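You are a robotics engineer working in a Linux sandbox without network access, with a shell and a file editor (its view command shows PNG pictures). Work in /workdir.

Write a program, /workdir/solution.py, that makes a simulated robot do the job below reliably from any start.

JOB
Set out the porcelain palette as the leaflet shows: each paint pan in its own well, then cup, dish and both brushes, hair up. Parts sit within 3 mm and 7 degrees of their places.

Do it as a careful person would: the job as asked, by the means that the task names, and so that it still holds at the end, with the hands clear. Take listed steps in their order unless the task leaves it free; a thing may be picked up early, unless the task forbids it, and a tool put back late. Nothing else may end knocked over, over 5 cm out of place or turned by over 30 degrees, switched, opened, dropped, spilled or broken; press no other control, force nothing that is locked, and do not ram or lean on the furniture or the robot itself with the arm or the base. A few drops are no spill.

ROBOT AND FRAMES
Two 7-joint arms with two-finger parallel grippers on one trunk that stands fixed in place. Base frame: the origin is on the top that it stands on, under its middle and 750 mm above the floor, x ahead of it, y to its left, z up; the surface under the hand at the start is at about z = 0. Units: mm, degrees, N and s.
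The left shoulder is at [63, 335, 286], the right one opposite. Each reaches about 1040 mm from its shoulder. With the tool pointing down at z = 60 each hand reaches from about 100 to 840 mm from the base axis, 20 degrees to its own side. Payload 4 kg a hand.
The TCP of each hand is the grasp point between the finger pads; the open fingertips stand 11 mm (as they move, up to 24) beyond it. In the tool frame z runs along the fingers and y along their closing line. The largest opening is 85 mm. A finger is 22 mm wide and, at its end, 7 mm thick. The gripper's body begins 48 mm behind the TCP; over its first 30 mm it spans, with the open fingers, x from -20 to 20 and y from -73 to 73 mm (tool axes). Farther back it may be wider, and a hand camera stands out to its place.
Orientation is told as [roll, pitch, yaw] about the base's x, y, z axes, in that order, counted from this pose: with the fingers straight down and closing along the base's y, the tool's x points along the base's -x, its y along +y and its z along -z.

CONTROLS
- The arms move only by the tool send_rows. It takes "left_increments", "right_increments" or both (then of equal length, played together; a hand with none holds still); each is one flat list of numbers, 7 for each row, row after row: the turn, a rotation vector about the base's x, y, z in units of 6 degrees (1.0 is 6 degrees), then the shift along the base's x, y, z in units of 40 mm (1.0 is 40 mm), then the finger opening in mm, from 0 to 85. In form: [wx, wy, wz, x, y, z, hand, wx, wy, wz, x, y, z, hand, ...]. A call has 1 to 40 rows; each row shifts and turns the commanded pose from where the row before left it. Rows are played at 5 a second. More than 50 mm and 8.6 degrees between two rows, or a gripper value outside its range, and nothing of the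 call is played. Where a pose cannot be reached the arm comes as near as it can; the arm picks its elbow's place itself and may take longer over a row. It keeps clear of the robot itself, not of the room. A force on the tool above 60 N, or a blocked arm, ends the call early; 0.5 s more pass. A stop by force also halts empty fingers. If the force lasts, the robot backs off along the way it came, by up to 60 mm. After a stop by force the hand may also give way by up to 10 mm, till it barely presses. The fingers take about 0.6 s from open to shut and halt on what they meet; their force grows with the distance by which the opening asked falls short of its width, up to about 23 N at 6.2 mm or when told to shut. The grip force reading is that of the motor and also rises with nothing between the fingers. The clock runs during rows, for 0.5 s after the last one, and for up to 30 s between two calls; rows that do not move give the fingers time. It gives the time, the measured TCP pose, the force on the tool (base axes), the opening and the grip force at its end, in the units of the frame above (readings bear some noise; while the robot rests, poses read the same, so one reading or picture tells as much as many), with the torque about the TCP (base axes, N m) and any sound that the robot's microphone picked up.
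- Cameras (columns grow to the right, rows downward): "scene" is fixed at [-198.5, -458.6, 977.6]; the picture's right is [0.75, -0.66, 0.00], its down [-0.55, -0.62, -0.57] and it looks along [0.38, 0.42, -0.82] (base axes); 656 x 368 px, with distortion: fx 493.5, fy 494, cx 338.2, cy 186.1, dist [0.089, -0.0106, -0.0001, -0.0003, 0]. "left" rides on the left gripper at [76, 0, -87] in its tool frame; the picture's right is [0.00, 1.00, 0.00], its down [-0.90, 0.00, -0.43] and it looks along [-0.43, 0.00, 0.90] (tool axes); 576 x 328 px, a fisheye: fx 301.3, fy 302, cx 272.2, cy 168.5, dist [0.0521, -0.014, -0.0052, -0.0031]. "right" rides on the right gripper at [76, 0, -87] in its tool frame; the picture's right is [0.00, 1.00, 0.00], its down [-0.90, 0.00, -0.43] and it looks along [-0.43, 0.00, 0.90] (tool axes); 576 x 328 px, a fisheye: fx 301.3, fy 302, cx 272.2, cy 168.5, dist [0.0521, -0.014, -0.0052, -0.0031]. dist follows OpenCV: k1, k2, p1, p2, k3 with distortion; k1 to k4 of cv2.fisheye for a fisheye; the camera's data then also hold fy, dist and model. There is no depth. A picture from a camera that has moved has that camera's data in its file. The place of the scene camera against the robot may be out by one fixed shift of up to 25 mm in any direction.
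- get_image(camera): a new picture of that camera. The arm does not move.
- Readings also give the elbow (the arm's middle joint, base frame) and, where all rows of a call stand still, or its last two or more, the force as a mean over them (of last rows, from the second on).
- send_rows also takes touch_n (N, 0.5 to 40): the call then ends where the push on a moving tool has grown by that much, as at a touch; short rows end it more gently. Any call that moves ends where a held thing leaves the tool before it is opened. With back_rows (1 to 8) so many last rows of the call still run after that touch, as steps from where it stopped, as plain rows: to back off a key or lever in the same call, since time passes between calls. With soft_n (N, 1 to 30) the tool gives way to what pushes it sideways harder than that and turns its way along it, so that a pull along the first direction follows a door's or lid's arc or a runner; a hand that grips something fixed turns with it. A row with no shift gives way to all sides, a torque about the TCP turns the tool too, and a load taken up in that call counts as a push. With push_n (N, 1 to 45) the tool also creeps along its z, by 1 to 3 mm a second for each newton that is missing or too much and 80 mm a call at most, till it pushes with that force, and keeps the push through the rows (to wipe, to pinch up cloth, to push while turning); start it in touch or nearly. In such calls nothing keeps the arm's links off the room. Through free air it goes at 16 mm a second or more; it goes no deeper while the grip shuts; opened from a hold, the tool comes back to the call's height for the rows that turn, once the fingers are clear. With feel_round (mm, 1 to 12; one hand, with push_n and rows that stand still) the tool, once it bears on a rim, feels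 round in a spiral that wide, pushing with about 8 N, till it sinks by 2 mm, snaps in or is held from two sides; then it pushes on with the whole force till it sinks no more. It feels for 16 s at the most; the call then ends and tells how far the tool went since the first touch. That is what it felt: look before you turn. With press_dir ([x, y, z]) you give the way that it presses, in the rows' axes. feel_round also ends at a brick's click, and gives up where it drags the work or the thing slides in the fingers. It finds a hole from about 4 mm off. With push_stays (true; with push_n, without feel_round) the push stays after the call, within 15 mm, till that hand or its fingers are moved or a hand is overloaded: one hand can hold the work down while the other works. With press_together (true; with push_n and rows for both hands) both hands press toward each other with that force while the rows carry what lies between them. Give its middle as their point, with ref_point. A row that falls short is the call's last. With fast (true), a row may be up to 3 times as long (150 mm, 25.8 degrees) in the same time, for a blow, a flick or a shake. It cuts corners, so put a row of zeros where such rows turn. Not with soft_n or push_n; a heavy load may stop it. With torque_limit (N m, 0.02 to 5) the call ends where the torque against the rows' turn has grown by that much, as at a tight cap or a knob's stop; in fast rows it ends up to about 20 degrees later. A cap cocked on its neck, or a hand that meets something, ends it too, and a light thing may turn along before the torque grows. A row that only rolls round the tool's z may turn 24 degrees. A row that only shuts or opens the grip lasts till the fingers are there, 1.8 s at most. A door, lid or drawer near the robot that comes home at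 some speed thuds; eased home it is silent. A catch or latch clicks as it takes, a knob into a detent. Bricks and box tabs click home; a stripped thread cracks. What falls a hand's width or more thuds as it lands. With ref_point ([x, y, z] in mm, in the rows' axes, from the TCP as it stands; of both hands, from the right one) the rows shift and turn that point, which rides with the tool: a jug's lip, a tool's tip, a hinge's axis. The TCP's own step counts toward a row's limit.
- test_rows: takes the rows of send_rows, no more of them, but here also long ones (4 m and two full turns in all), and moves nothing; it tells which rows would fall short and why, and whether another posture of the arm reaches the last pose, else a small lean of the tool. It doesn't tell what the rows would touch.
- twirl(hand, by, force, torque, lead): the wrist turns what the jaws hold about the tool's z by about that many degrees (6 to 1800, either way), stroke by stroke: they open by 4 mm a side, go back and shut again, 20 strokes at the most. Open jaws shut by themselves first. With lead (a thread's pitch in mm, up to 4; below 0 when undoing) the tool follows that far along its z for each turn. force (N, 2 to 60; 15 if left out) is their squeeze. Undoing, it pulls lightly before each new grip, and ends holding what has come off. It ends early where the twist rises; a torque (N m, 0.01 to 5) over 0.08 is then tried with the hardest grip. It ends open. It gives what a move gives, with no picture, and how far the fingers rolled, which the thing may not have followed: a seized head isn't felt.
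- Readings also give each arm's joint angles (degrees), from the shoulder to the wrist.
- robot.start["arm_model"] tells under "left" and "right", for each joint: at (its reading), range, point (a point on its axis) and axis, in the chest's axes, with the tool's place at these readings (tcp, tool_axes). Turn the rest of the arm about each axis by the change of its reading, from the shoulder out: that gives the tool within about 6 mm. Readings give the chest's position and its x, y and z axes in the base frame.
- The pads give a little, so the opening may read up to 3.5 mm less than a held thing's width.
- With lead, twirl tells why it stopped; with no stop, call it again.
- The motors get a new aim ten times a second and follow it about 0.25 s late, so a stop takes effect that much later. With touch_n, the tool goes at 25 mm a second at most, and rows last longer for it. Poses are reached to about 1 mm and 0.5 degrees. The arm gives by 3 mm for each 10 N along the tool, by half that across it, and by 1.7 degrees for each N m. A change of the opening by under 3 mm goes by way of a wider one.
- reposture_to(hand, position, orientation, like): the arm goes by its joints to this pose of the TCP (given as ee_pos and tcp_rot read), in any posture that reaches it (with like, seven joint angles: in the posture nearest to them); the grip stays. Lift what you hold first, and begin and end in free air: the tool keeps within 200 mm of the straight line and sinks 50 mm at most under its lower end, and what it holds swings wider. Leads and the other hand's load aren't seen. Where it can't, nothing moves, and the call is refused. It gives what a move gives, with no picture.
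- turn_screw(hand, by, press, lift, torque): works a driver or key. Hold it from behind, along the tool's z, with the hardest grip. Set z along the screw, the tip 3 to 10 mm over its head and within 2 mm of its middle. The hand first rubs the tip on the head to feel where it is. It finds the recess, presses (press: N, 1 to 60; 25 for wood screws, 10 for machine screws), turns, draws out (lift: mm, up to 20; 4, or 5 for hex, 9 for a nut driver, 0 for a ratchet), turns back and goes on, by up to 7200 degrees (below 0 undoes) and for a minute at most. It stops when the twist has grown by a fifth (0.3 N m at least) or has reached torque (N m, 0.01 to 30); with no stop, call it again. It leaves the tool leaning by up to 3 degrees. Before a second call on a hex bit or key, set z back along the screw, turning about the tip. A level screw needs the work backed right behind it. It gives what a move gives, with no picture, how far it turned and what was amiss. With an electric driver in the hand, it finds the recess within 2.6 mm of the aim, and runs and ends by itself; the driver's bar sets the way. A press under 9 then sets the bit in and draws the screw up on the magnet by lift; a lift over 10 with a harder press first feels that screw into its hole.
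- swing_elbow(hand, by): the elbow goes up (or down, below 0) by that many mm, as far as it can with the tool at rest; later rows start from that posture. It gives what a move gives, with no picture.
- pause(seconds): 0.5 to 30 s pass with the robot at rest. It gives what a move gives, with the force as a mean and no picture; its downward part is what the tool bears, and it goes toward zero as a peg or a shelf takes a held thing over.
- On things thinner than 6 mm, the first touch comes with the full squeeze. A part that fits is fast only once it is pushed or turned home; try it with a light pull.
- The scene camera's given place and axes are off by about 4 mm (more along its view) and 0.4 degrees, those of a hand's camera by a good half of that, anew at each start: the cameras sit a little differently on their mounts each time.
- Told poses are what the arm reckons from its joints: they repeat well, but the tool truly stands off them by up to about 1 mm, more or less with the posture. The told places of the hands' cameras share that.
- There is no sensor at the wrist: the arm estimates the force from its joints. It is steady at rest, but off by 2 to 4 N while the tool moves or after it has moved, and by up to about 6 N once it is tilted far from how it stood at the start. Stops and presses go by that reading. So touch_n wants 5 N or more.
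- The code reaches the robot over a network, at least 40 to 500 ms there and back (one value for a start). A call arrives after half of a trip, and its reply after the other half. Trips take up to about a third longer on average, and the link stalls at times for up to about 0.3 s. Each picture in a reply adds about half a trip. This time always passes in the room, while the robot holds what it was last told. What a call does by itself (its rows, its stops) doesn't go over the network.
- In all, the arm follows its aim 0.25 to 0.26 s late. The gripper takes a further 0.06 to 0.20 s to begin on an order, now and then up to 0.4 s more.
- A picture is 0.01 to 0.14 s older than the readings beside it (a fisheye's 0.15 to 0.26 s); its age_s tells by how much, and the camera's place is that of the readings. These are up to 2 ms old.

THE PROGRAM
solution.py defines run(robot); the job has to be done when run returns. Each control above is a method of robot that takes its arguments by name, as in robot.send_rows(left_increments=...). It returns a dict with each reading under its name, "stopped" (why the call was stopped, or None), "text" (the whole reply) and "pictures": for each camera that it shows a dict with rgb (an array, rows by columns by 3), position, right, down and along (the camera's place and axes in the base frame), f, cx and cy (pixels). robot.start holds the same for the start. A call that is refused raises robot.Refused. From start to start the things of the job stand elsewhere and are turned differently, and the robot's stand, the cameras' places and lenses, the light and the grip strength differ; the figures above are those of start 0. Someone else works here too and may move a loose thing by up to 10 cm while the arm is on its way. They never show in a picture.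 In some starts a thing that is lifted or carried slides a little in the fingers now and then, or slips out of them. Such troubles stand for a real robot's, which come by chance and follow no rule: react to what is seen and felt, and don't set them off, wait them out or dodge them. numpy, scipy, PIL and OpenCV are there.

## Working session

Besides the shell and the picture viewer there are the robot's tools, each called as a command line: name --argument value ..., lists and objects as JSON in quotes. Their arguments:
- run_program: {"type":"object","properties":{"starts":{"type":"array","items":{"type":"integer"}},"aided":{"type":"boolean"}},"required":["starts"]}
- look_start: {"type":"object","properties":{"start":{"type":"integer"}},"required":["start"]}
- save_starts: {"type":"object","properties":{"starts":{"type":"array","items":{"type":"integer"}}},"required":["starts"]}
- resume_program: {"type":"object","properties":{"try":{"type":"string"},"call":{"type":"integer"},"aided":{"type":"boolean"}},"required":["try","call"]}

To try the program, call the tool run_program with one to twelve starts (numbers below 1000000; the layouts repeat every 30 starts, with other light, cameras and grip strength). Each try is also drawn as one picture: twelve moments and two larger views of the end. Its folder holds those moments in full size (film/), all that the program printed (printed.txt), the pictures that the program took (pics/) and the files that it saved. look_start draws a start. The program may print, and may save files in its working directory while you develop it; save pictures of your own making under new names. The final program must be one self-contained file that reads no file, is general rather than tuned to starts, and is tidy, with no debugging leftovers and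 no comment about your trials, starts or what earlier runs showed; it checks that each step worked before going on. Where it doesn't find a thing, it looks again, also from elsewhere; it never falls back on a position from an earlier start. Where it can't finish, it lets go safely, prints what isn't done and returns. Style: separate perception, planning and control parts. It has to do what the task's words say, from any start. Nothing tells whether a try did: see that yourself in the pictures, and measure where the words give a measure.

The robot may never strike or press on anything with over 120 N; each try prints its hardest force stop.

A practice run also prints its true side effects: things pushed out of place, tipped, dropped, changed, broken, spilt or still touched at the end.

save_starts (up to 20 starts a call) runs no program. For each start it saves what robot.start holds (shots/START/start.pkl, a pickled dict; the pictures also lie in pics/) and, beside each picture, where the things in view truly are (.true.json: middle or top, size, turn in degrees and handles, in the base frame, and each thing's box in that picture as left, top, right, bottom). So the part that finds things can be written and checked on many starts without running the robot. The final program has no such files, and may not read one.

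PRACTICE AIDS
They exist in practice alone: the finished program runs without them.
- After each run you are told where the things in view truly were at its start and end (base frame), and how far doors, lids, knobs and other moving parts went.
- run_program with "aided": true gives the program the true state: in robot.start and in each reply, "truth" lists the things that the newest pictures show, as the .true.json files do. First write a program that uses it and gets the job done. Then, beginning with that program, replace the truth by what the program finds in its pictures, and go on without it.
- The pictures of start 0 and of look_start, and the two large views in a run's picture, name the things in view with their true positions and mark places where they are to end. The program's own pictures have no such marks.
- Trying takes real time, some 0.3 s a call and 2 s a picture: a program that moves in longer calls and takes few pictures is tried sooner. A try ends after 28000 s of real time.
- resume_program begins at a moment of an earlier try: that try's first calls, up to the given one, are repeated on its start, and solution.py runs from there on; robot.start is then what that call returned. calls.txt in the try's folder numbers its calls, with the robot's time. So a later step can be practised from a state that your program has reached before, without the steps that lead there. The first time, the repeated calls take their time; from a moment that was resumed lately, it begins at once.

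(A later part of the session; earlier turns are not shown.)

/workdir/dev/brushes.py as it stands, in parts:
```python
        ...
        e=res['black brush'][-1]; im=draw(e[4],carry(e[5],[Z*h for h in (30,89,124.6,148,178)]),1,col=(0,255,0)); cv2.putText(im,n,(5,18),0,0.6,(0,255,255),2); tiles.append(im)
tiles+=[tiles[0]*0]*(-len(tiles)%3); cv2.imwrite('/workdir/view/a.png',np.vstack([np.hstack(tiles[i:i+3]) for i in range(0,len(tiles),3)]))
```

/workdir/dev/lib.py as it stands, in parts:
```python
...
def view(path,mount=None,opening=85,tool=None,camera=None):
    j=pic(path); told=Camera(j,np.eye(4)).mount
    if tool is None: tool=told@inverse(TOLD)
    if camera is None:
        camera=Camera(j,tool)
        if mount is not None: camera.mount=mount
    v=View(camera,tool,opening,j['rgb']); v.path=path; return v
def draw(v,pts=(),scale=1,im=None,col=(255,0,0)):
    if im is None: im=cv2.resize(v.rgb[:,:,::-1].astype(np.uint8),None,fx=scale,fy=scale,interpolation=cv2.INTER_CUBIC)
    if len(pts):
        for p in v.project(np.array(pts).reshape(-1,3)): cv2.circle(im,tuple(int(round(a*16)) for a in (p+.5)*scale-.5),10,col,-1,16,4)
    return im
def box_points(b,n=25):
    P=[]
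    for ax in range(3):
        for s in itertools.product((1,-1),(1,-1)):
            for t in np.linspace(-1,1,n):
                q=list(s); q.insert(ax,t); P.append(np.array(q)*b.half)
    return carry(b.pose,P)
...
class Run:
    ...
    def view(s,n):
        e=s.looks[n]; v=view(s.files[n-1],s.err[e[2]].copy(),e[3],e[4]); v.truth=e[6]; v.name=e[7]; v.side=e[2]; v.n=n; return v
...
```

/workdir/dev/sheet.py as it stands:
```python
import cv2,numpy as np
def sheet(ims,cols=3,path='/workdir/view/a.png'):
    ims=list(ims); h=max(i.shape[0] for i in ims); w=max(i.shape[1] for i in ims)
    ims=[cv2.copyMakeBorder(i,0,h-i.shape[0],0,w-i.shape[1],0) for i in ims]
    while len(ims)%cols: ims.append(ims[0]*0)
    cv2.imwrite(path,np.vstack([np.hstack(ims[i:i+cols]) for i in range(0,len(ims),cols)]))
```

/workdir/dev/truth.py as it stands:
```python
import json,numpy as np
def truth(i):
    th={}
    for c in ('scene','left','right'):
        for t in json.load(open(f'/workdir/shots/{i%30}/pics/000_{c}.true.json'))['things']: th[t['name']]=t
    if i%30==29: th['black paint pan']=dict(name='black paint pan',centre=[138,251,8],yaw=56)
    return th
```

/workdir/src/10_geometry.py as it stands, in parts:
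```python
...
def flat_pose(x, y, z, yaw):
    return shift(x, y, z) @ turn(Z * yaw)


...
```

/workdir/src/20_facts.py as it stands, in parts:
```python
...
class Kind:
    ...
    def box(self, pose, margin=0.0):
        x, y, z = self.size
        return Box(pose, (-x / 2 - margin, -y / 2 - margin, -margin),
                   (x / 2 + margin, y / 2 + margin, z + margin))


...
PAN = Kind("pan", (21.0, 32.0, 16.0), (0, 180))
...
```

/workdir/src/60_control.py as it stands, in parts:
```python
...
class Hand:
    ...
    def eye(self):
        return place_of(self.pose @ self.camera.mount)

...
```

```bash
cd /workdir && sed -n 1040,1260p solution.py; sed -n 1868,1924p solution.py
```

```text
    def middle(self):
        return carry(self.pose, Z * self.kind.size[2] / 2)


def lay_of_the_land(views):
    """The world that a survey shows, as yet without its loose parts; None if something is missing."""
    table = find_table(views)
    leaflet = None if table is None else find_leaflet(views, table)
    palette = None if leaflet is None else find_palette(views, table, [leaflet_box(leaflet), *fixed_robot_boxes()])
    return None if palette is None else World(table, leaflet, palette)


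class World:
    def __init__(self, table, leaflet, palette):
        behind_leaflet = leaflet[0, 3] + LEAFLET_DEPTH
        self.table = (table[0], np.array([max(table[1][0], behind_leaflet), table[1][1]]))
        self.leaflet, self.palette = leaflet, palette
        self.rest = None
        self.parts = []
        self.hints = []  # places at which something unknown, faintly like a pan, has shown
        self.placed = []
        self.doubted = set()  # names of parts that were put into their seats but aren't seen there

    def seat(self, name):
        return self.palette @ SEATS[name][1]

    def placed_boxes(self, margin, kinds=(PAN, CUP, DISH, BRUSH)):
        return [SEATS[name][0].box(self.seat(name), margin) for name in self.placed if SEATS[name][0] in kinds]

    def fixed_screens(self):
        return [leaflet_box(self.leaflet), *fixed_robot_boxes()]

    def screens(self):
        """What may stand between a camera and the palette."""
        return [*self.fixed_screens(), *socket_boxes(self.palette), *self.placed_boxes(2.0, (CUP, DISH, BRUSH))]

    def table_screens(self):
        """What may stand between a camera and the table top."""
        return [*self.screens(), PALETTE.box(self.palette @ shift(z=2)), *self.placed_boxes(2.0, (PAN,))]

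    def sight_palette(self, view, blockers=()):
        """The palette's pose as a view shows it, or None if it isn't near where it was."""
        shape, blockers = partial(palette_shape, self.placed), [*self.screens(), *blockers]
        near, far = (fit_pose(view, shape, self.palette, (off, off, 0.5, 0.08, 0.08, off / 3), reaches, blockers)
                     for off, reaches in ((1.2, (5, 3, 2)), (8.0, (16, 10, 5, 3, 2))))
        fit = far if far.agreeing > 1.15 * near.agreeing + 5 else near
        if fit.support < 0.5 and fit.in_view > 20:
            return None
        if fit.agreeing > 60:
            self.palette = levelled(fit.pose)
        return fit.pose

    def search_palette(self, views):
        """Looks for the palette anywhere in some views, and tells whether it was found."""
        guess = find_palette(views, self.table, self.fixed_screens())
        if guess is None:
            return False
        fits = [fit_pose(view, partial(palette_shape, self.placed), guess @ turn(Z * angle),
                         (8, 8, 0.3, 0.05, 0.05, 3), (12, 8, 5, 3, 2), self.fixed_screens())
                for view in views for angle in (0, 180)]
        fit = max(fits, key=lambda fit: fit.agreeing)
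        if fit.support > 0.55:
            self.palette = levelled(fit.pose)
        return fit.support > 0.55

    def seating(self, view, name):
        """Whether a view shows a part in its seat; None if it doesn't show that clearly."""
        kind, seat = SEATS[name]
        others = [SEATS[other][0].box(self.seat(other), 1.0) for other in self.placed if other != name]
        blockers = [*self.fixed_screens(), *socket_boxes(self.palette), PALETTE.box(self.palette), *others]
        palette = self.sight_palette(view, [kind.box(self.seat(name), 2.0)])
        if palette is None:
            return None
        seat = palette @ seat
        spread = (1.5, 1.5, 1.0, 2, 2, 0.01) if kind is BRUSH else (2, 2, 0.2, 0.2, 0.2, 3)
        reach = np.clip(750 / gap_between(view.pose, seat), 2.5, 6)
        fit = fit_pose(view, SHAPES[kind], seat, spread, (reach, reach / 2 + 1, 2), blockers)
        if fit.in_view < 22:
            return None
        if fit.support <= SEATED_SUPPORT[kind] or gap_between(fit.pose, seat) > SEATED_WITHIN[kind]:
            return False
        if kind is PAN and is_unpainted(np.median(view.colours(carry(seat, PAINT_CORE)), 0), name, view.table_colour()):
            return None
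        return True

    def sight_brush(self, view, name):
        """The pose of a brush in its hole, where it may have tipped against the rim; None if the palette has gone."""
        palette = self.sight_palette(view, [BRUSH.box(self.seat(name), 2.0)])
        if palette is None:
            return None
        seat, blockers = palette @ SEATS[name][1], socket_boxes(palette)
        fits = [fit_pose(view, brush_shape, tipped(seat, place_of(seat), view.tool[:3, 1] * angle),
                         (0.5, 0.5, 0.2, 1.5, 1.5, 0.01), (10, 6, 4, 2.5), blockers) for angle in (0, -2.2, 2.2)]
        return max(fits, key=lambda fit: fit.agreeing).pose

    def sight_stray(self, views, name, around, reach):
        """The pose of a fallen part near a place; None if none shows, or it stands there as it should."""
        (_, right), (far, left) = self.table
        low, high = np.maximum(around[:2] - reach, (-60, right + 20)), np.minimum(around[:2] + reach, (far, left - 20))
        if not views or (high - low).min() < 30:
            return None
        kind, sought = SEATS[name][0], self.part_named(name)
        known = [*self.screens(), *self.placed_boxes(1.5)]
        known += [part.kind.box(part.pose, 3) for part in self.parts if part is not sought]
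        known += [REST.box(self.rest, 3)] if self.rest is not None and kind is not BRUSH else []
        maps = [StrayMap(view, name, low, high, PALETTE.box(self.palette), known) for view in views]
        pose = fit_stray(maps, kind)
        least = 0.25
        if sought is not None and not sought.astray:
            near = gap_between(sought.pose, pose) < max(kind.size) + 10
            least = max(least, share_explained(maps, kind, sought.pose) + 0.3) if near else np.inf
        return pose if share_explained(maps, kind, pose) > least else None

    def add_stray(self, name, pose):
        kind = SEATS[name][0]
        self.forget(self.part_named(name))
        self.parts.append(Part(kind, pose, None if kind is PAN else name, seen_from=0.0, trust=3,
                               misfits=2.0 * (np.array(PAN_NAMES) != name), astray=True))

    def take_in(self, view):
        """Brings the parts up to date with a view, and gives those that it shows."""
        screens, shown = self.table_screens(), []
        for sighting in spot_things(view, self.table, screens):
            if not sighting.faint or any(part.kind is PAN and gap_between(part.pose, sighting.pose) < 5
                                         and part not in shown for part in self.parts):
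                shown.append(self.register(sighting))
            else:
                self.hints.append(place_of(sighting.pose))
        for part in self.parts:
            others = [other.kind.box(other.pose) for other in self.parts if other is not part]
            if (part not in shown and gap_between(view.pose, part.pose) < CLOSE_VIEW
                    and view.slant(part.middle()) < 42 and shows_whole(view, part.kind, part.pose, screens + others)):
                part.trust -= 1
        self.parts = [part for part in self.parts if part.trust > 0]
        self.locate_rest()
        known = [part.kind.box(part.pose, 12) for part in self.parts]
        known += [] if self.rest is None else [REST.box(self.rest, 10)]
        self.hints = [hint for hint in self.hints if not any(box.contains(hint) for box in known)]
        return shown

    def register(self, sighting):
        alike = [part for part in self.parts
                 if (part.kind, part.name) == (sighting.kind, sighting.name) and not part.astray]
        part = min(alike, key=lambda part: gap_between(part.pose, sighting.pose), default=None)
        if part is None or gap_between(part.pose, sighting.pose) > (40 if part.kind is BRUSH else 15):
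            part = Part(sighting.kind, sighting.pose, sighting.name, sighting.distance)
            self.parts.append(part)
        if sighting.distance < max(part.seen_from, CLOSE_VIEW):
            part.pose, part.seen_from = sighting.pose, sighting.distance
        if sighting.kind is PAN:
            part.misfits = part.misfits + sighting.misfits
        part.trust = min(part.trust + 1, 3)
        return part

    def locate_rest(self):
        """The rest lies under the brushes, the red one on its right half."""
        middles = []
        for name, aside in zip(BRUSH_NAMES, (25, -25)):
            brush = self.part_named(name)
            if brush is not None and not brush.astray and abs(brush.pose[2, 3] - AXIS_ON_REST) < 2:
                hair = brush.pose[:3, 2]
                middle = carry(brush.pose, Z * REST_MIDDLE) + np.cross(Z, hair) * aside
                middles.append((brush.seen_from, flat_pose(*middle[:2], 0, bearing_of(hair))))
        if middles:
            self.rest = min(middles, key=lambda middle: middle[0])[1]

    def part_named(self, name):
        if name not in PAN_NAMES:
            return max((part for part in self.parts if part.name == name),
                       key=lambda part: (part.trust, -part.seen_from), default=None)
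        wanted = [pan for pan in PAN_NAMES if pan not in self.placed or pan == name]
        pans = [part for part in self.parts if part.kind is PAN]
        costs = np.full((len(wanted), len(pans) + len(wanted)), 3.0)
        for column, pan in enumerate(pans):
            misfits = pan.misfits - pan.misfits.min()
            costs[:, column] = misfits[[PAN_NAMES.index(other) for other in wanted]] - 0.3 * pan.trust
        column = linear_sum_assignment(costs)[1][wanted.index(name)]
        return pans[column] if column < len(pans) else None

    def forget(self, part):
        self.parts = [other for other in self.parts if other is not part]

    def mark_placed(self, name, part):
        self.parts = [other for other in self.parts if other is not part and other.name != name]
        self.placed.append(name)
        self.doubted.discard(name)

    def forget_doubles(self):
        """Drops the sightings that are left over once each name has its part."""
        named = [self.part_named(name) for name in SEATS if name not in self.placed]
        self.parts = [part for part in self.parts if part in named]

    def missing(self):
        return [name for name in SEATS if name not in self.placed and self.part_named(name) is None]

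    def obstacles(self, apart_from, margin):
        """Everything that a hand has to keep clear of, with a margin round the leaflet and the robot."""
        (_, right), (far, left) = self.table
        level = np.eye(4)
        boxes = [Box(level, (-500, -2000, -100), (2000, 2000, 0)),
                 Box(level, (far - 5, -2000, 0), (2000, 2000, 2000)),
                 Box(level, (-500, -2000, 0), (2000, right + 5, 2000)),
                 Box(level, (-500, left + 100, 0), (2000, 2000, 2000)),
                 *(box.grown(margin) for box in self.fixed_screens()),
                 PALETTE.box(self.palette), *socket_boxes(self.palette), *self.placed_boxes(1.0)]
        boxes += [part.kind.box(part.pose, 1.5) for part in self.parts if part is not apart_from]
        boxes += [SEATS[name][0].box(self.seat(name), 5) for name in self.doubted]
        if self.rest is not None:
            length, width, height = REST.size
            boxes.append(Box(self.rest, (-length / 2, -width / 2, 0), (length / 2, width / 2, REST_PLATE)))
            boxes += [Box(self.rest, (sign * 44, -width / 2, 0), (sign * length / 2, width / 2, height))
                      for sign in (1, -1)]
        return boxes


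# ----------------------------------------------------------------------------
# Planning
# ----------------------------------------------------------------------------
# The fingers always close along a level line, so five numbers, a stance, give the tool's pose:
# x, y and z of the TCP, the bearing of the camera's side, and the lean of the fingers toward it.
# ----------------------------------------------------------------------------
# The job
# ----------------------------------------------------------------------------

TRIES_PER_PART, LIKE_SETBACKS, SEARCHES, ROUNDS_PER_STAGE, STRAIGHTENINGS = 8, 3, 2, 3, 5
PLUMB_WITHIN = 1.0
CALIBRATION_VIEWS = ((235, -95), (175, -50), (175, 50), (235, 95))

# How far a part may be off in the fingers (see fit_held) when it has been gripped, carried or turned.
GRIPPED, CARRIED = (2, 0.1, 0.2, 0.1, 0.1, 0.1), (0.1, 0.05, 2.5, 0.1, 0.2, 0.1)
TURNED_UPRIGHT = (1, 0.2, 1.5, 0.1, 0.1, 0.1)


class Job:
    def __init__(self, robot):
        self.hands = {side: Hand(robot, side) for side in SIDES}
        self.world = None
        self.last_seen = {}
        self.vain_searches = dict.fromkeys(SEATS, 0)

    def carry_out(self):
        try:
            self.get_ready()
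            due = []
            for stage in STAGES:
                due += stage
                self.complete(due, stage)
        except Setback as setback:
            print(f"Giving up: {setback}")
        self.stand_down()

    def complete(self, due, stage):
        """Sets out the parts of a stage, and any earlier one that a review finds out of its seat."""
        world = self.world
        for _ in range(ROUNDS_PER_STAGE):
            try:
                for name in due:
                    if name not in world.placed and (name in stage or name in world.doubted):
                        self.set_out(name)
                self.review()
                if set(stage) <= set(world.placed) and not world.doubted:
                    return
            except Setback as setback:
                print(f"Interrupted: {setback}")

    def stand_down(self):
        """Gets the hands empty and clear, and tells what is done."""
        for hand in self.hands.values() if self.world else ():
            try:
                self.put_back(hand)
                self.park(hand)
            except Setback as setback:
                print(f"Not parked: {setback}")
        undone = [name for name in SEATS if self.world is None or name not in self.world.placed]
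        print(f"Not done: {', '.join(undone)}" if undone else "The palette is set out.")

    # Moving about
```

```bash
cd /workdir && cat dev/lib.py; ls runs/034_start121/pics | grep png | head -60 | tr '\n' ' '; cat runs/034_start121/printed.txt; head -130 runs/034_start121/calls.txt | grep -v test_rows | tr '\n' ';'
```

```text
import glob,json,sys,time,pickle
sys.path.insert(0,'/workdir/dev')
exec(''.join(open(f).read() for f in sorted(glob.glob('/workdir/src/*.py'))),globals())
from truth import truth
from sheet import sheet
np.set_printoptions(suppress=True,precision=2,linewidth=200)
TOLD=make_pose((76,0,-87),Rotation.from_matrix(np.array([[0,1,0],[-.9042,0,-.427],[-.427,0,.9042]]).T).as_matrix())
def pic(path):
    path=path.replace('.png',''); j=json.load(open(path+'.json')); j['rgb']=cv2.imread(path+'.png')[:,:,::-1].copy(); return j
def view(path,mount=None,opening=85,tool=None,camera=None):
    j=pic(path); told=Camera(j,np.eye(4)).mount
    if tool is None: tool=told@inverse(TOLD)
    if camera is None:
        camera=Camera(j,tool)
        if mount is not None: camera.mount=mount
    v=View(camera,tool,opening,j['rgb']); v.path=path; return v
def draw(v,pts=(),scale=1,im=None,col=(255,0,0)):
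    if im is None: im=cv2.resize(v.rgb[:,:,::-1].astype(np.uint8),None,fx=scale,fy=scale,interpolation=cv2.INTER_CUBIC)
    if len(pts):
        for p in v.project(np.array(pts).reshape(-1,3)): cv2.circle(im,tuple(int(round(a*16)) for a in (p+.5)*scale-.5),10,col,-1,16,4)
    return im
def box_points(b,n=25):
    P=[]
    for ax in range(3):
        for s in itertools.product((1,-1),(1,-1)):
            for t in np.linspace(-1,1,n):
                q=list(s); q.insert(ax,t); P.append(np.array(q)*b.half)
    return carry(b.pose,P)
def outline_points(v,kind,pose,filled=()):
    sh=partial(palette_shape,filled) if kind is PALETTE else SHAPES[kind]
    return carry(pose,visible_edges(v,sh,pose,())[0][:,0])
class Run:
    def __init__(s,d):
        d='/workdir/runs/'+d; s.d=d; s.log,s.room=pickle.load(open(d+'/log.pkl','rb'))
        s.files=[f for f in sorted(glob.glob(d+'/pics/*.png'),key=lambda f:int(f.split('/')[-1].split('_')[0])) if '/000_' not in f and 'scene' not in f]
        s.looks={e[1]:e for e in s.log if e[0]=='look'}
        s.err={e[2]:e[5] for e in s.looks.values()}
    def view(s,n):
        e=s.looks[n]; v=view(s.files[n-1],s.err[e[2]].copy(),e[3],e[4]); v.truth=e[6]; v.name=e[7]; v.side=e[2]; v.n=n; return v
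    def of(s,what): return [e for e in s.log if e[0]==what]
KINDS={k.name:k for k in (PAN,CUP,DISH,BRUSH)}
def crop(v,point,size,scale,sets):
    im=None
    for pts,col in sets: im=draw(v,pts,scale,im,col)
    if im is None: im=draw(v,(),scale)
    c=(v.project(np.array(point))*scale).astype(int); h=int(size*scale/2); im=cv2.copyMakeBorder(im,h,h,h,h,0)
    return im[max(c[1],0):max(c[1],0)+2*h,max(c[0],0):max(c[0],0)+2*h].copy()
def six(a,b):
    d=inverse(a)@b; return np.r_[d[:3,3],Rotation.from_matrix(d[:3,:3]).as_rotvec(degrees=True)]
def world_at(r,e):
    W=World(*r.room); W.palette=e[5]; W.placed=list(e[6]); W.parts=[Part(KINDS[k],p,n,100,t,m,a) for k,p,n,m,t,a in e[7]]; W.rest=e[8]; return W
000_left.png 000_right.png 000_scene.png 008_left.png 010_left.png 013_left.png 016_left.png 018_left.png 023_right.png 025_right.png 028_right.png 030_right.png 033_right.png 038_right.png 042_right.png 046_right.png 049_right.png 057_left.png 060_left.png 064_left.png 067_left.png 071_left.png 083_right.png 089_left.png 098_right.png 104_left.png 115_right.png 120_left.png 126_left.png 131_left.png 137_left.png 143_right.png 148_right.png 153_right.png 159_right.png 163_right.png 172_right.png 176_right.png 183_right.png 188_left.png 194_left.png 198_left.png 203_left.png 206_left.png 209_left.png 212_left.png 218_left.png 222_left.png 229_left.png 232_left.png 237_left.png 244_left.png 247_left.png 250_left.png 253_left.png 257_left.png 262_left.png 266_left.png 273_left.png 278_right.png yellow pan: it isn't where it was seen
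yellow pan: it isn't where it was seen
yellow pan: it isn't where it was seen
blue pan: it slipped from the fingers
red brush: close up, it has another colour
red brush: it isn't where it was seen
The palette is set out.
1 2.2 s send_rows;2 12.2 s reposture_to;3 16.3 s send_rows;4 26.2 s reposture_to;5 28.5 s send_rows;6 28.8 s get_image;7 31.2 s send_rows;8 31.6 s get_image;9 34.6 s send_rows;10 35.0 s get_image;11 37.5 s send_rows;12 37.9 s get_image;13 42.5 s send_rows;14 42.8 s get_image;15 46.5 s send_rows;16 48.8 s send_rows;17 49.2 s get_image;18 51.6 s send_rows;19 52.0 s get_image;20 55.0 s send_rows;21 55.4 s get_image;22 57.8 s send_rows;23 58.4 s get_image;24 63.1 s send_rows;25 63.5 s get_image;26 67.1 s send_rows;28 78.0 s send_rows;29 78.4 s get_image;31 81.9 s send_rows;32 82.3 s get_image;34 87.4 s send_rows;35 87.8 s get_image;37 91.2 s send_rows;38 91.6 s get_image;40 100.8 s send_rows;42 106.3 s send_rows;43 106.8 s get_image;45 110.4 s send_rows;46 110.7 s get_image;48 115.8 s send_rows;49 116.3 s get_image;51 119.8 s send_rows;52 120.2 s get_image;54 135.7 s send_rows;55 136.0 s get_image;56 138.0 s send_rows;57 142.4 s send_rows;59 148.2 s send_rows;60 152.0 s reposture_to;61 155.9 s reposture_to;63 159.7 s send_rows;64 160.1 s get_image;66 164.9 s send_rows;68 170.6 s send_rows;69 171.0 s get_image;70 173.1 s send_rows;71 174.6 s send_rows;73 180.1 s send_rows;75 183.8 s send_rows;76 184.2 s get_image;78 188.9 s send_rows;80 194.7 s send_rows;81 195.0 s get_image;82 196.9 s send_rows;83 200.2 s send_rows;85 205.6 s send_rows;86 209.4 s reposture_to;87 213.0 s reposture_to;89 216.7 s send_rows;90 217.0 s get_image;92 221.7 s send_rows;94 227.4 s send_rows;95 227.7 s get_image;97 230.2 s send_rows;98 233.1 s send_rows;99 234.9 s send_rows;100 235.3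 s get_image;101 237.3 s send_rows;103 242.1 s send_rows;104 242.4 s get_image;105 244.2 s send_rows;106 246.0 s send_rows;107 248.5 s send_rows;108 250.5 s send_rows;109 252.6 s send_rows;110 253.0 s get_image;112 257.7 s send_rows;114 263.3 s send_rows;115 263.7 s get_image;117 265.9 s send_rows;118 268.9 s send_rows;119 270.8 s send_rows;120 271.2 s get_image;121 273.2 s send_rows;123 277.3 s send_rows;124 277.6 s get_image;125 279.3 s send_rows;126 281.1 s send_rows;127 283.8 s send_rows;128 285.4 s send_rows;129 287.4 s send_rows;130 287.8 s get_image;
```

```bash
cd /workdir/dev && cat > tmp.py <<'EOF'
from lib import *
d='/workdir/runs/034_start121/pics/'
names=['023_right','025_right','028_right','030_right','033_right','083_right','089_left','098_right','104_left','115_right','120_left','126_left']
tiles=[]
for n in names:
    v=view(d+n+'.png'); im=draw(v,box_points(PAN.box(flat_pose(347,-239,0,-150)),3),1,col=(0,255,0)); cv2.putText(im,n+' %s'%v.eye.round(),(5,18),0,0.6,(0,255,255),2); tiles.append(im)
cv2.imwrite('/workdir/view/a.png',np.vstack([np.hstack(tiles[i:i+3]) for i in range(0,len(tiles),3)]))
EOF
python3 tmp.py
```

```text
(no output)
```

View /workdir/view/a.png

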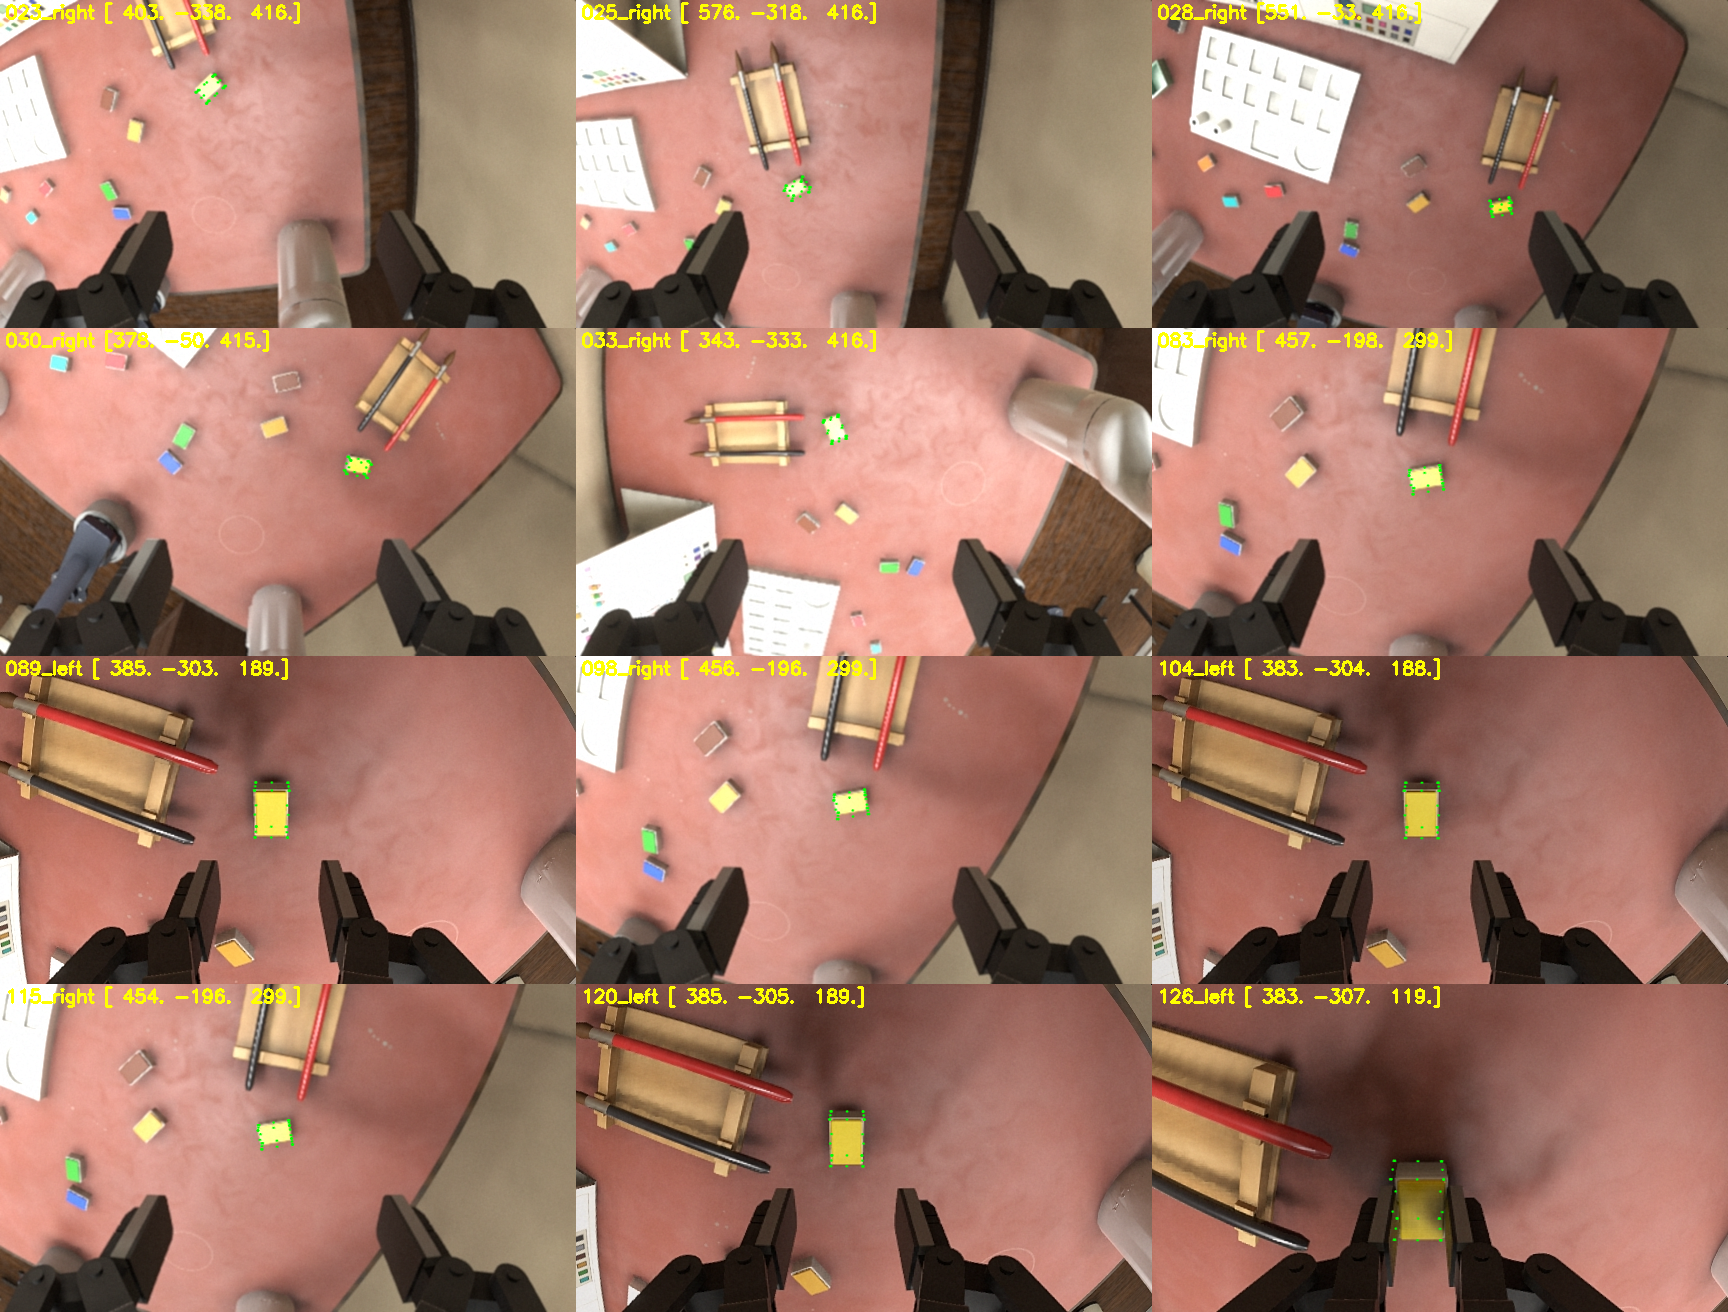

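```bash
cd /workdir && cat src/34_search.py
```

```text
# ----------------------------------------------------------------------------
# Perception: searching views for things
# ----------------------------------------------------------------------------


def level_grid(low, high, step, height):
    """Points over the table; the first index runs along x and the second along y."""
    x, y = np.meshgrid(np.arange(low[0], high[0], step), np.arange(low[1], high[1], step), indexing="ij")
    return np.stack([x, y, np.full_like(x, height)], -1)


def share_of_views(views, grid, test, blockers=()):
    """For each point, the share of the views in which its colour passes a test; NaN if unseen."""
    passed, seen = np.zeros(grid.shape[:2]), np.zeros(grid.shape[:2])
    for view in views:
        sees = view.sees(grid, blockers)
        seen += sees
        passed += sees & test(view.colours(grid))
    return np.where(seen > 0, passed / np.maximum(seen, 1), np.nan)


def best_pattern(grid, values, patches, yaws):
    """Where a pattern of patches (x, y, length, width, weight) collects most of a map's values."""
    step = grid[1, 0, 0] - grid[0, 0, 0]
    best = (-np.inf, None)
    for yaw in yaws:
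        reach = int(max(math.hypot(abs(x) + length / 2, abs(y) + width / 2)
                        for x, y, length, width, _ in patches) / step) + 1
        local = carry(turn(-Z * yaw), level_grid((-reach, -reach), (reach + 1, reach + 1), 1.0, 0) * step)
        kernel = 0
        for x, y, length, width, weight in patches:
            cover = np.clip(((length / 2, width / 2) - np.abs(local[..., :2] - (x, y))) / step + 0.5, 0, 1).prod(-1)
            kernel = kernel + weight * cover / cover.sum()
        scores = cv2.filter2D(values.astype(np.float32), -1, kernel.astype(np.float32), borderType=cv2.BORDER_CONSTANT)
        index = np.unravel_index(scores.argmax(), scores.shape)
        if scores[index] > best[0]:
            best = (float(scores[index]), flat_pose(*grid[index][:2], 0, yaw))
    return best


def find_table(views):
    """The table's low and high corners in x and y, as far as the views show it."""
    grid = level_grid((100, -1100), (1100, 1100), 6.0, 0)
    labels, _ = ndimage.label(ndimage.binary_opening(share_of_views(views, grid, is_table) > 0.55, iterations=2))
    if not labels.any():
        return None
    top = labels == np.bincount(labels[labels > 0]).argmax()
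    x = grid[top.sum(1) > 0.25 * top.sum(1).max(), 0, 0]
    y = grid[0, top.sum(0) > 0.35 * top.sum(0).max(), 1]
    return np.array([0.0, y.min()]), np.array([x.max(), y.max()])


def find_leaflet(views, table):
    """The middle of the leaflet's lower edge, with x pointing behind it."""
    grid = level_grid(*table, 3.0, 0)
    white = np.nan_to_num(share_of_views(views, grid, is_white))
    ends = [(10, sign * (LEAFLET_WIDTH / 2 + 15), 20, 30, -0.2) for sign in (1, -1)]
    patches = [(10, 0, 20, LEAFLET_WIDTH, 1.0), (-10, 0, 20, LEAFLET_WIDTH, -0.6)] + ends
    score, foot = best_pattern(grid, white, patches, np.arange(-30, 31, 2))
    return foot if score > 0.5 else None


def find_palette(views, table, blockers):
    """The palette's rough pose: a white oblong, turned so that its sockets' holes fall on dark spots."""
    grid = level_grid(*table, 3.0, PALETTE_TOP)
    white = np.nan_to_num(share_of_views(views, grid, is_white, blockers), nan=0.3)
    length, width = PALETTE.size[:2]
    patches = [(0, 0, length - 40, width - 40, 0.2)]
    for sign, (inset, weight) in itertools.product((1, -1), ((-6, 0.2), (6, -0.25))):
        patches += [(sign * (length / 2 + inset), 0, 12, width, weight),
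                    (0, sign * (width / 2 + inset), length, 12, weight)]
    score, pose = best_pattern(grid, white, patches, np.arange(0, 180, 2))
    if score < 0.45:
        return None

    def hole_darkness(palette):
        total = 0.0
        for view, name in itertools.product(views, BRUSH_NAMES):
            around = level_grid((-10, -10), (11, 11), 2.0, SOCKET_TOP) + np.r_[SEATS[name][1][:2, 3], 0]
            points = carry(palette, around)
            if view.sees(points, blockers).all():
                brightness = view.colours(points)[..., 1]
                total += 1 - np.percentile(brightness, 5) / np.percentile(brightness, 80)
        return total

    return max((pose, pose @ turn(Z * 180)), key=hole_darkness)


class EdgeMap:
    """A view seen from above, with its edges as complex numbers of twice their direction."""

    HEIGHT, STEP, BORDER = 15.0, 1.5, 60

    def __init__(self, view, table):
        self.eye = view.eye
        border = self.STEP * self.BORDER
        reach = min(1.3 * self.eye[2], 480) + border
        low = np.maximum(self.eye[:2] - reach, table[0] - border)
        high = np.maximum(np.minimum(self.eye[:2] + reach, table[1] + border), low + 20)
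        coarse = level_grid(low, high, 4 * self.STEP, self.HEIGHT)
        self.grid = cv2.resize(coarse, None, fx=4, fy=4)
        rgb = view.sample(cv2.resize(view.project(coarse).astype(np.float32), None, fx=8, fy=8))
        rgb = cv2.GaussianBlur(rgb, (0, 0), 1.0)
        along_y, along_x = (cv2.Sobel(rgb, -1, *order, scale=0.25 / self.STEP) for order in ((1, 0), (0, 1)))
        parts = [cv2.transform(part, np.ones((1, 3))) for part in (along_x ** 2 - along_y ** 2, 2 * along_x * along_y)]
        real, imaginary, self.rgb = (cv2.resize(image, self.grid.shape[1::-1], interpolation=cv2.INTER_AREA)
                                     for image in (*parts, rgb))
        self.strength = np.hypot(real, imaginary)
        self.field = (real + 1j * imaginary) / (self.strength + 15.0)
        on_table = ((self.grid[..., :2] > low + border) & (self.grid[..., :2] < high - border - 12)).all(-1)
        self.usable = on_table & (cv2.resize(view.frames(coarse).astype(np.float32), None, fx=4, fy=4) > 0.99)

    def nearby(self, values, width):
        """The mean of a map over a square of that many mm round each point."""
        return ndimage.uniform_filter(np.asarray(values, np.float32), int(width / self.STEP) | 1)

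    def matches(self, sides, height, yaws, seeds, least, apart, plain=()):
        """Flat poses at which all sides of an outline lie on edges, and the plain points on none."""
        scale = (self.eye[2] - self.HEIGHT) / max(self.eye[2] - height, 0.6 * self.eye[2])
        cells = np.flatnonzero(seeds & self.usable)

        def at(values, points):
            offsets = np.round(points[:, :2] * scale / self.STEP).astype(int) @ (values.shape[1], 1)
            return values.ravel().take(offsets[:, None] + cells, mode="clip")

        rough = self.strength / (self.strength + 400.0)
        best, best_yaw = np.zeros(len(cells)), np.zeros(len(cells))
        for yaw in yaws:
            spin = turn(Z * yaw)
            scores = []
            for side in sides:
                expected = ((carry(spin, side[:, 2]) @ (1, -1j, 0)) ** 2).astype(np.complex64)
                scores.append((at(self.field, carry(spin, side[:, 0])) * expected[:, None]).real.mean(0))
            score = 0.6 * np.mean(scores, 0) + 0.4 * np.min(scores, 0)
            if len(plain):
                score -= 0.5 * at(rough, carry(spin, plain)).mean(0)
            best_yaw[score > best] = yaw
            best = np.maximum(best, score)
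        places = self.eye + (self.grid.reshape(-1, 3)[cells] - self.eye) / scale
        found = []
        while len(best) and best.max() > least:
            index = best.argmax()
            found.append((float(best[index]), flat_pose(*places[index, :2], 0, best_yaw[index])))
            best[np.linalg.norm(places - places[index], axis=1) < apart] = 0
        return found


def sides_of(outline):
    """The straight sides of a rectangle's outline."""
    return [outline[outline[:, 2] @ out > 0.5] for out in (X, -X, Y, -Y)]


def lying(flat, axis_height):
    """The pose of a brush whose handle has its middle at a flat pose, with the hair along its x."""
    return flat @ shift(-HANDLE_LENGTH / 2, 0, axis_height) @ turn(Y * 90)


@dataclass
class Sighting:
    kind: Kind
    pose: np.ndarray
    distance: float
    name: str = None
    misfits: np.ndarray = None
    faint: bool = False


FLAT_SPREAD = (4, 4, 0.01, 0.01, 0.01, 8)


def table_around(view, kind, pose, blockers):
    """The share of a ring round a thing that shows bare table, and the table's colour there."""
    ring = carry(pose, rectangle(Z * kind.size[2] / 2, kind.size[0] + 26, kind.size[1] + 26, 3.0)[:, 0])
    colours = view.colours(ring)[view.sees(ring, [*blockers, kind.box(pose, 2)])]
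    bare = colours[is_table(colours)]
    return len(bare) / max(len(colours), 12), np.median(bare, 0) if len(bare) else None


def shows_whole(view, kind, pose, blockers):
    outline = np.concatenate([edges for edges, _ in SHAPES[kind](carry(inverse(pose), view.eye))])
    return view.slant(place_of(pose)) < 52 and view.sees(carry(pose, outline[:, 0]), blockers).mean() > 0.93


def standing_candidates(edges, kind):
    bare = edges.nearby(is_table(edges.rgb), 90) > 0.3
    if kind is PAN:
        seeds = bare & (edges.nearby(edges.strength, 5) < 500) & (edges.nearby(np.abs(edges.field), 36) > 0.2)
        sides = sides_of(rectangle(0 * Z, 20.0, 31.0, 5.0))
        return edges.matches(sides, 15.0, range(0, 180, 10), seeds, 0.3, 17, PAINT_CORE[::3])
    if kind is DISH:
        seeds = bare & (edges.nearby(is_pale(edges.rgb), 40) > 0.6)
        return edges.matches(sides_of(rectangle(0 * Z, 48.0, 48.0, 7.0)), 20.0, range(0, 90, 6), seeds, 0.6, 40)
    seeds = bare & (edges.nearby(is_bluish(edges.rgb), 55) > 0.1)
    return edges.matches(np.split(circle(0 * Z, 24.0, 36), 6), 50.0, [0], seeds, 0.65, 40)


def sight_standing(view, kind, guess, strength, blockers):
    """The sighting of a pan, the cup or the dish on the table, if a closer check bears a guess out."""
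    bare, table_colour = table_around(view, kind, guess, blockers)
    if bare < 0.5 or not shows_whole(view, kind, guess, blockers):
        return None
    distance = gap_between(view.pose, guess)
    reach = 900 / distance + 1
    fit = fit_pose(view, SHAPES[kind], guess, FLAT_SPREAD, (reach, reach / 2 + 1, 2), blockers)
    faint = strength < 0.45 or strength + fit.support < 1.1
    if faint and (kind is not PAN or strength + fit.support < 0.75):
        return None
    pose = fit.pose if gap_between(fit.pose, guess) < 5 else guess
    if kind is not PAN:
        return Sighting(kind, pose, distance, kind.name)
    paint = np.median(view.colours(carry(pose, PAINT_CORE)), 0)
    return Sighting(kind, pose, distance, misfits=paint_misfits(paint, table_colour), faint=faint)


def spot_brushes(view, edges, blockers):
    """Sightings of brushes that lie on their rest or on the table."""
    flanks = sides_of(rectangle(0 * Z, HANDLE_LENGTH, BRUSH.size[0], 8.0))[2:]
    sides = [half for flank in flanks for half in np.array_split(flank, 2)]
    sightings = []
    for name, is_handle in zip(BRUSH_NAMES, (is_scarlet, is_black)):
        handle = is_handle(edges.rgb)
        seeds = handle & (edges.nearby(handle, 24) < 0.6)
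        guesses = []
        for _, flat in edges.matches(sides, edges.HEIGHT, np.arange(0, 180, 2.5), seeds, 0.6, 20):
            beside = carry(flat, [(x, y, edges.HEIGHT) for x in range(-40, 41, 5) for y in (-12, 12)])
            height = AXIS_ON_REST if is_wood(view.colours(beside)).mean() > 0.4 else BRUSH.size[0] / 2
            flat[:2, 3] += (flat[:2, 3] - view.eye[:2]) * (edges.HEIGHT - height) / (view.eye[2] - edges.HEIGHT)
            guesses += [brush_along(view, flat @ turn(Z * angle), height, is_handle) for angle in (0, 180)]
        score, guess = max(guesses, key=lambda entry: entry[0], default=(0, None))
        if score > 0.6 and shows_whole(view, BRUSH, guess, blockers):
            fit = fit_pose(view, brush_shape, guess, (0.01, 3, 3, 2, 0.01, 0.01), (5, 4, 3, 2), blockers,
                           pivot=guess @ shift(z=HANDLE_LENGTH / 2))
            if fit.support > 0.4:
                sightings.append(Sighting(BRUSH, fit.pose, gap_between(view.pose, fit.pose), name))
    return sightings


def brush_along(view, flat, axis_height, is_handle):
    """Slides along a line to where a whole handle ends in a bright ferrule; gives a score and the pose."""
    colours = view.colours(carry(flat, level_grid((-140, -3), (190, 3.1), 1.0, axis_height)))
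    handle, brightness = is_handle(colours).mean(1) > 0.25, np.log(colours[:, 1:-1, 2].mean(1) + 10)
    starts = np.arange(10, 150)

    def mean(values, first, last):
        return values[starts[:, None] + np.arange(first, last)].mean(1)

    length, ferrule_end = round(HANDLE_LENGTH), round(FERRULE_END)
    ferrule = mean(brightness, length, ferrule_end)
    steps = [ferrule - mean(brightness, first, first + 10) for first in (length - 10, ferrule_end)]
    whole = mean(handle, 0, length) ** 3 * (1 - mean(handle, -12, -4))
    scores = (np.min(steps, 0) + np.mean(steps, 0)) * whole
    return scores.max(), lying(flat @ shift(starts[scores.argmax()] - 140.5 + length / 2), axis_height)


def spot_things(view, table, blockers):
    """All that a view shows; of two sightings that overlap, the larger or clearer one counts."""
    edges = EdgeMap(view, table)
    sightings = spot_brushes(view, edges, blockers)
    taken = [BRUSH.box(sighting.pose, 6) for sighting in sightings]
    for kinds in ((CUP, DISH), (PAN,)):
        candidates = [(*candidate, kind) for kind in kinds for candidate in standing_candidates(edges, kind)]
        for strength, guess, kind in sorted(candidates, key=lambda candidate: -candidate[0]):
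            if any(box.hides(view.eye, carry(guess, Z * (kind.size[2] - 1))) for box in taken):
                continue
            sighting = sight_standing(view, kind, guess, strength, blockers)
            sightings += [sighting] if sighting else []
            if (sighting and not sighting.faint) or strength > 0.7:
                taken.append(kind.box(guess, 6))
    return sightings
```

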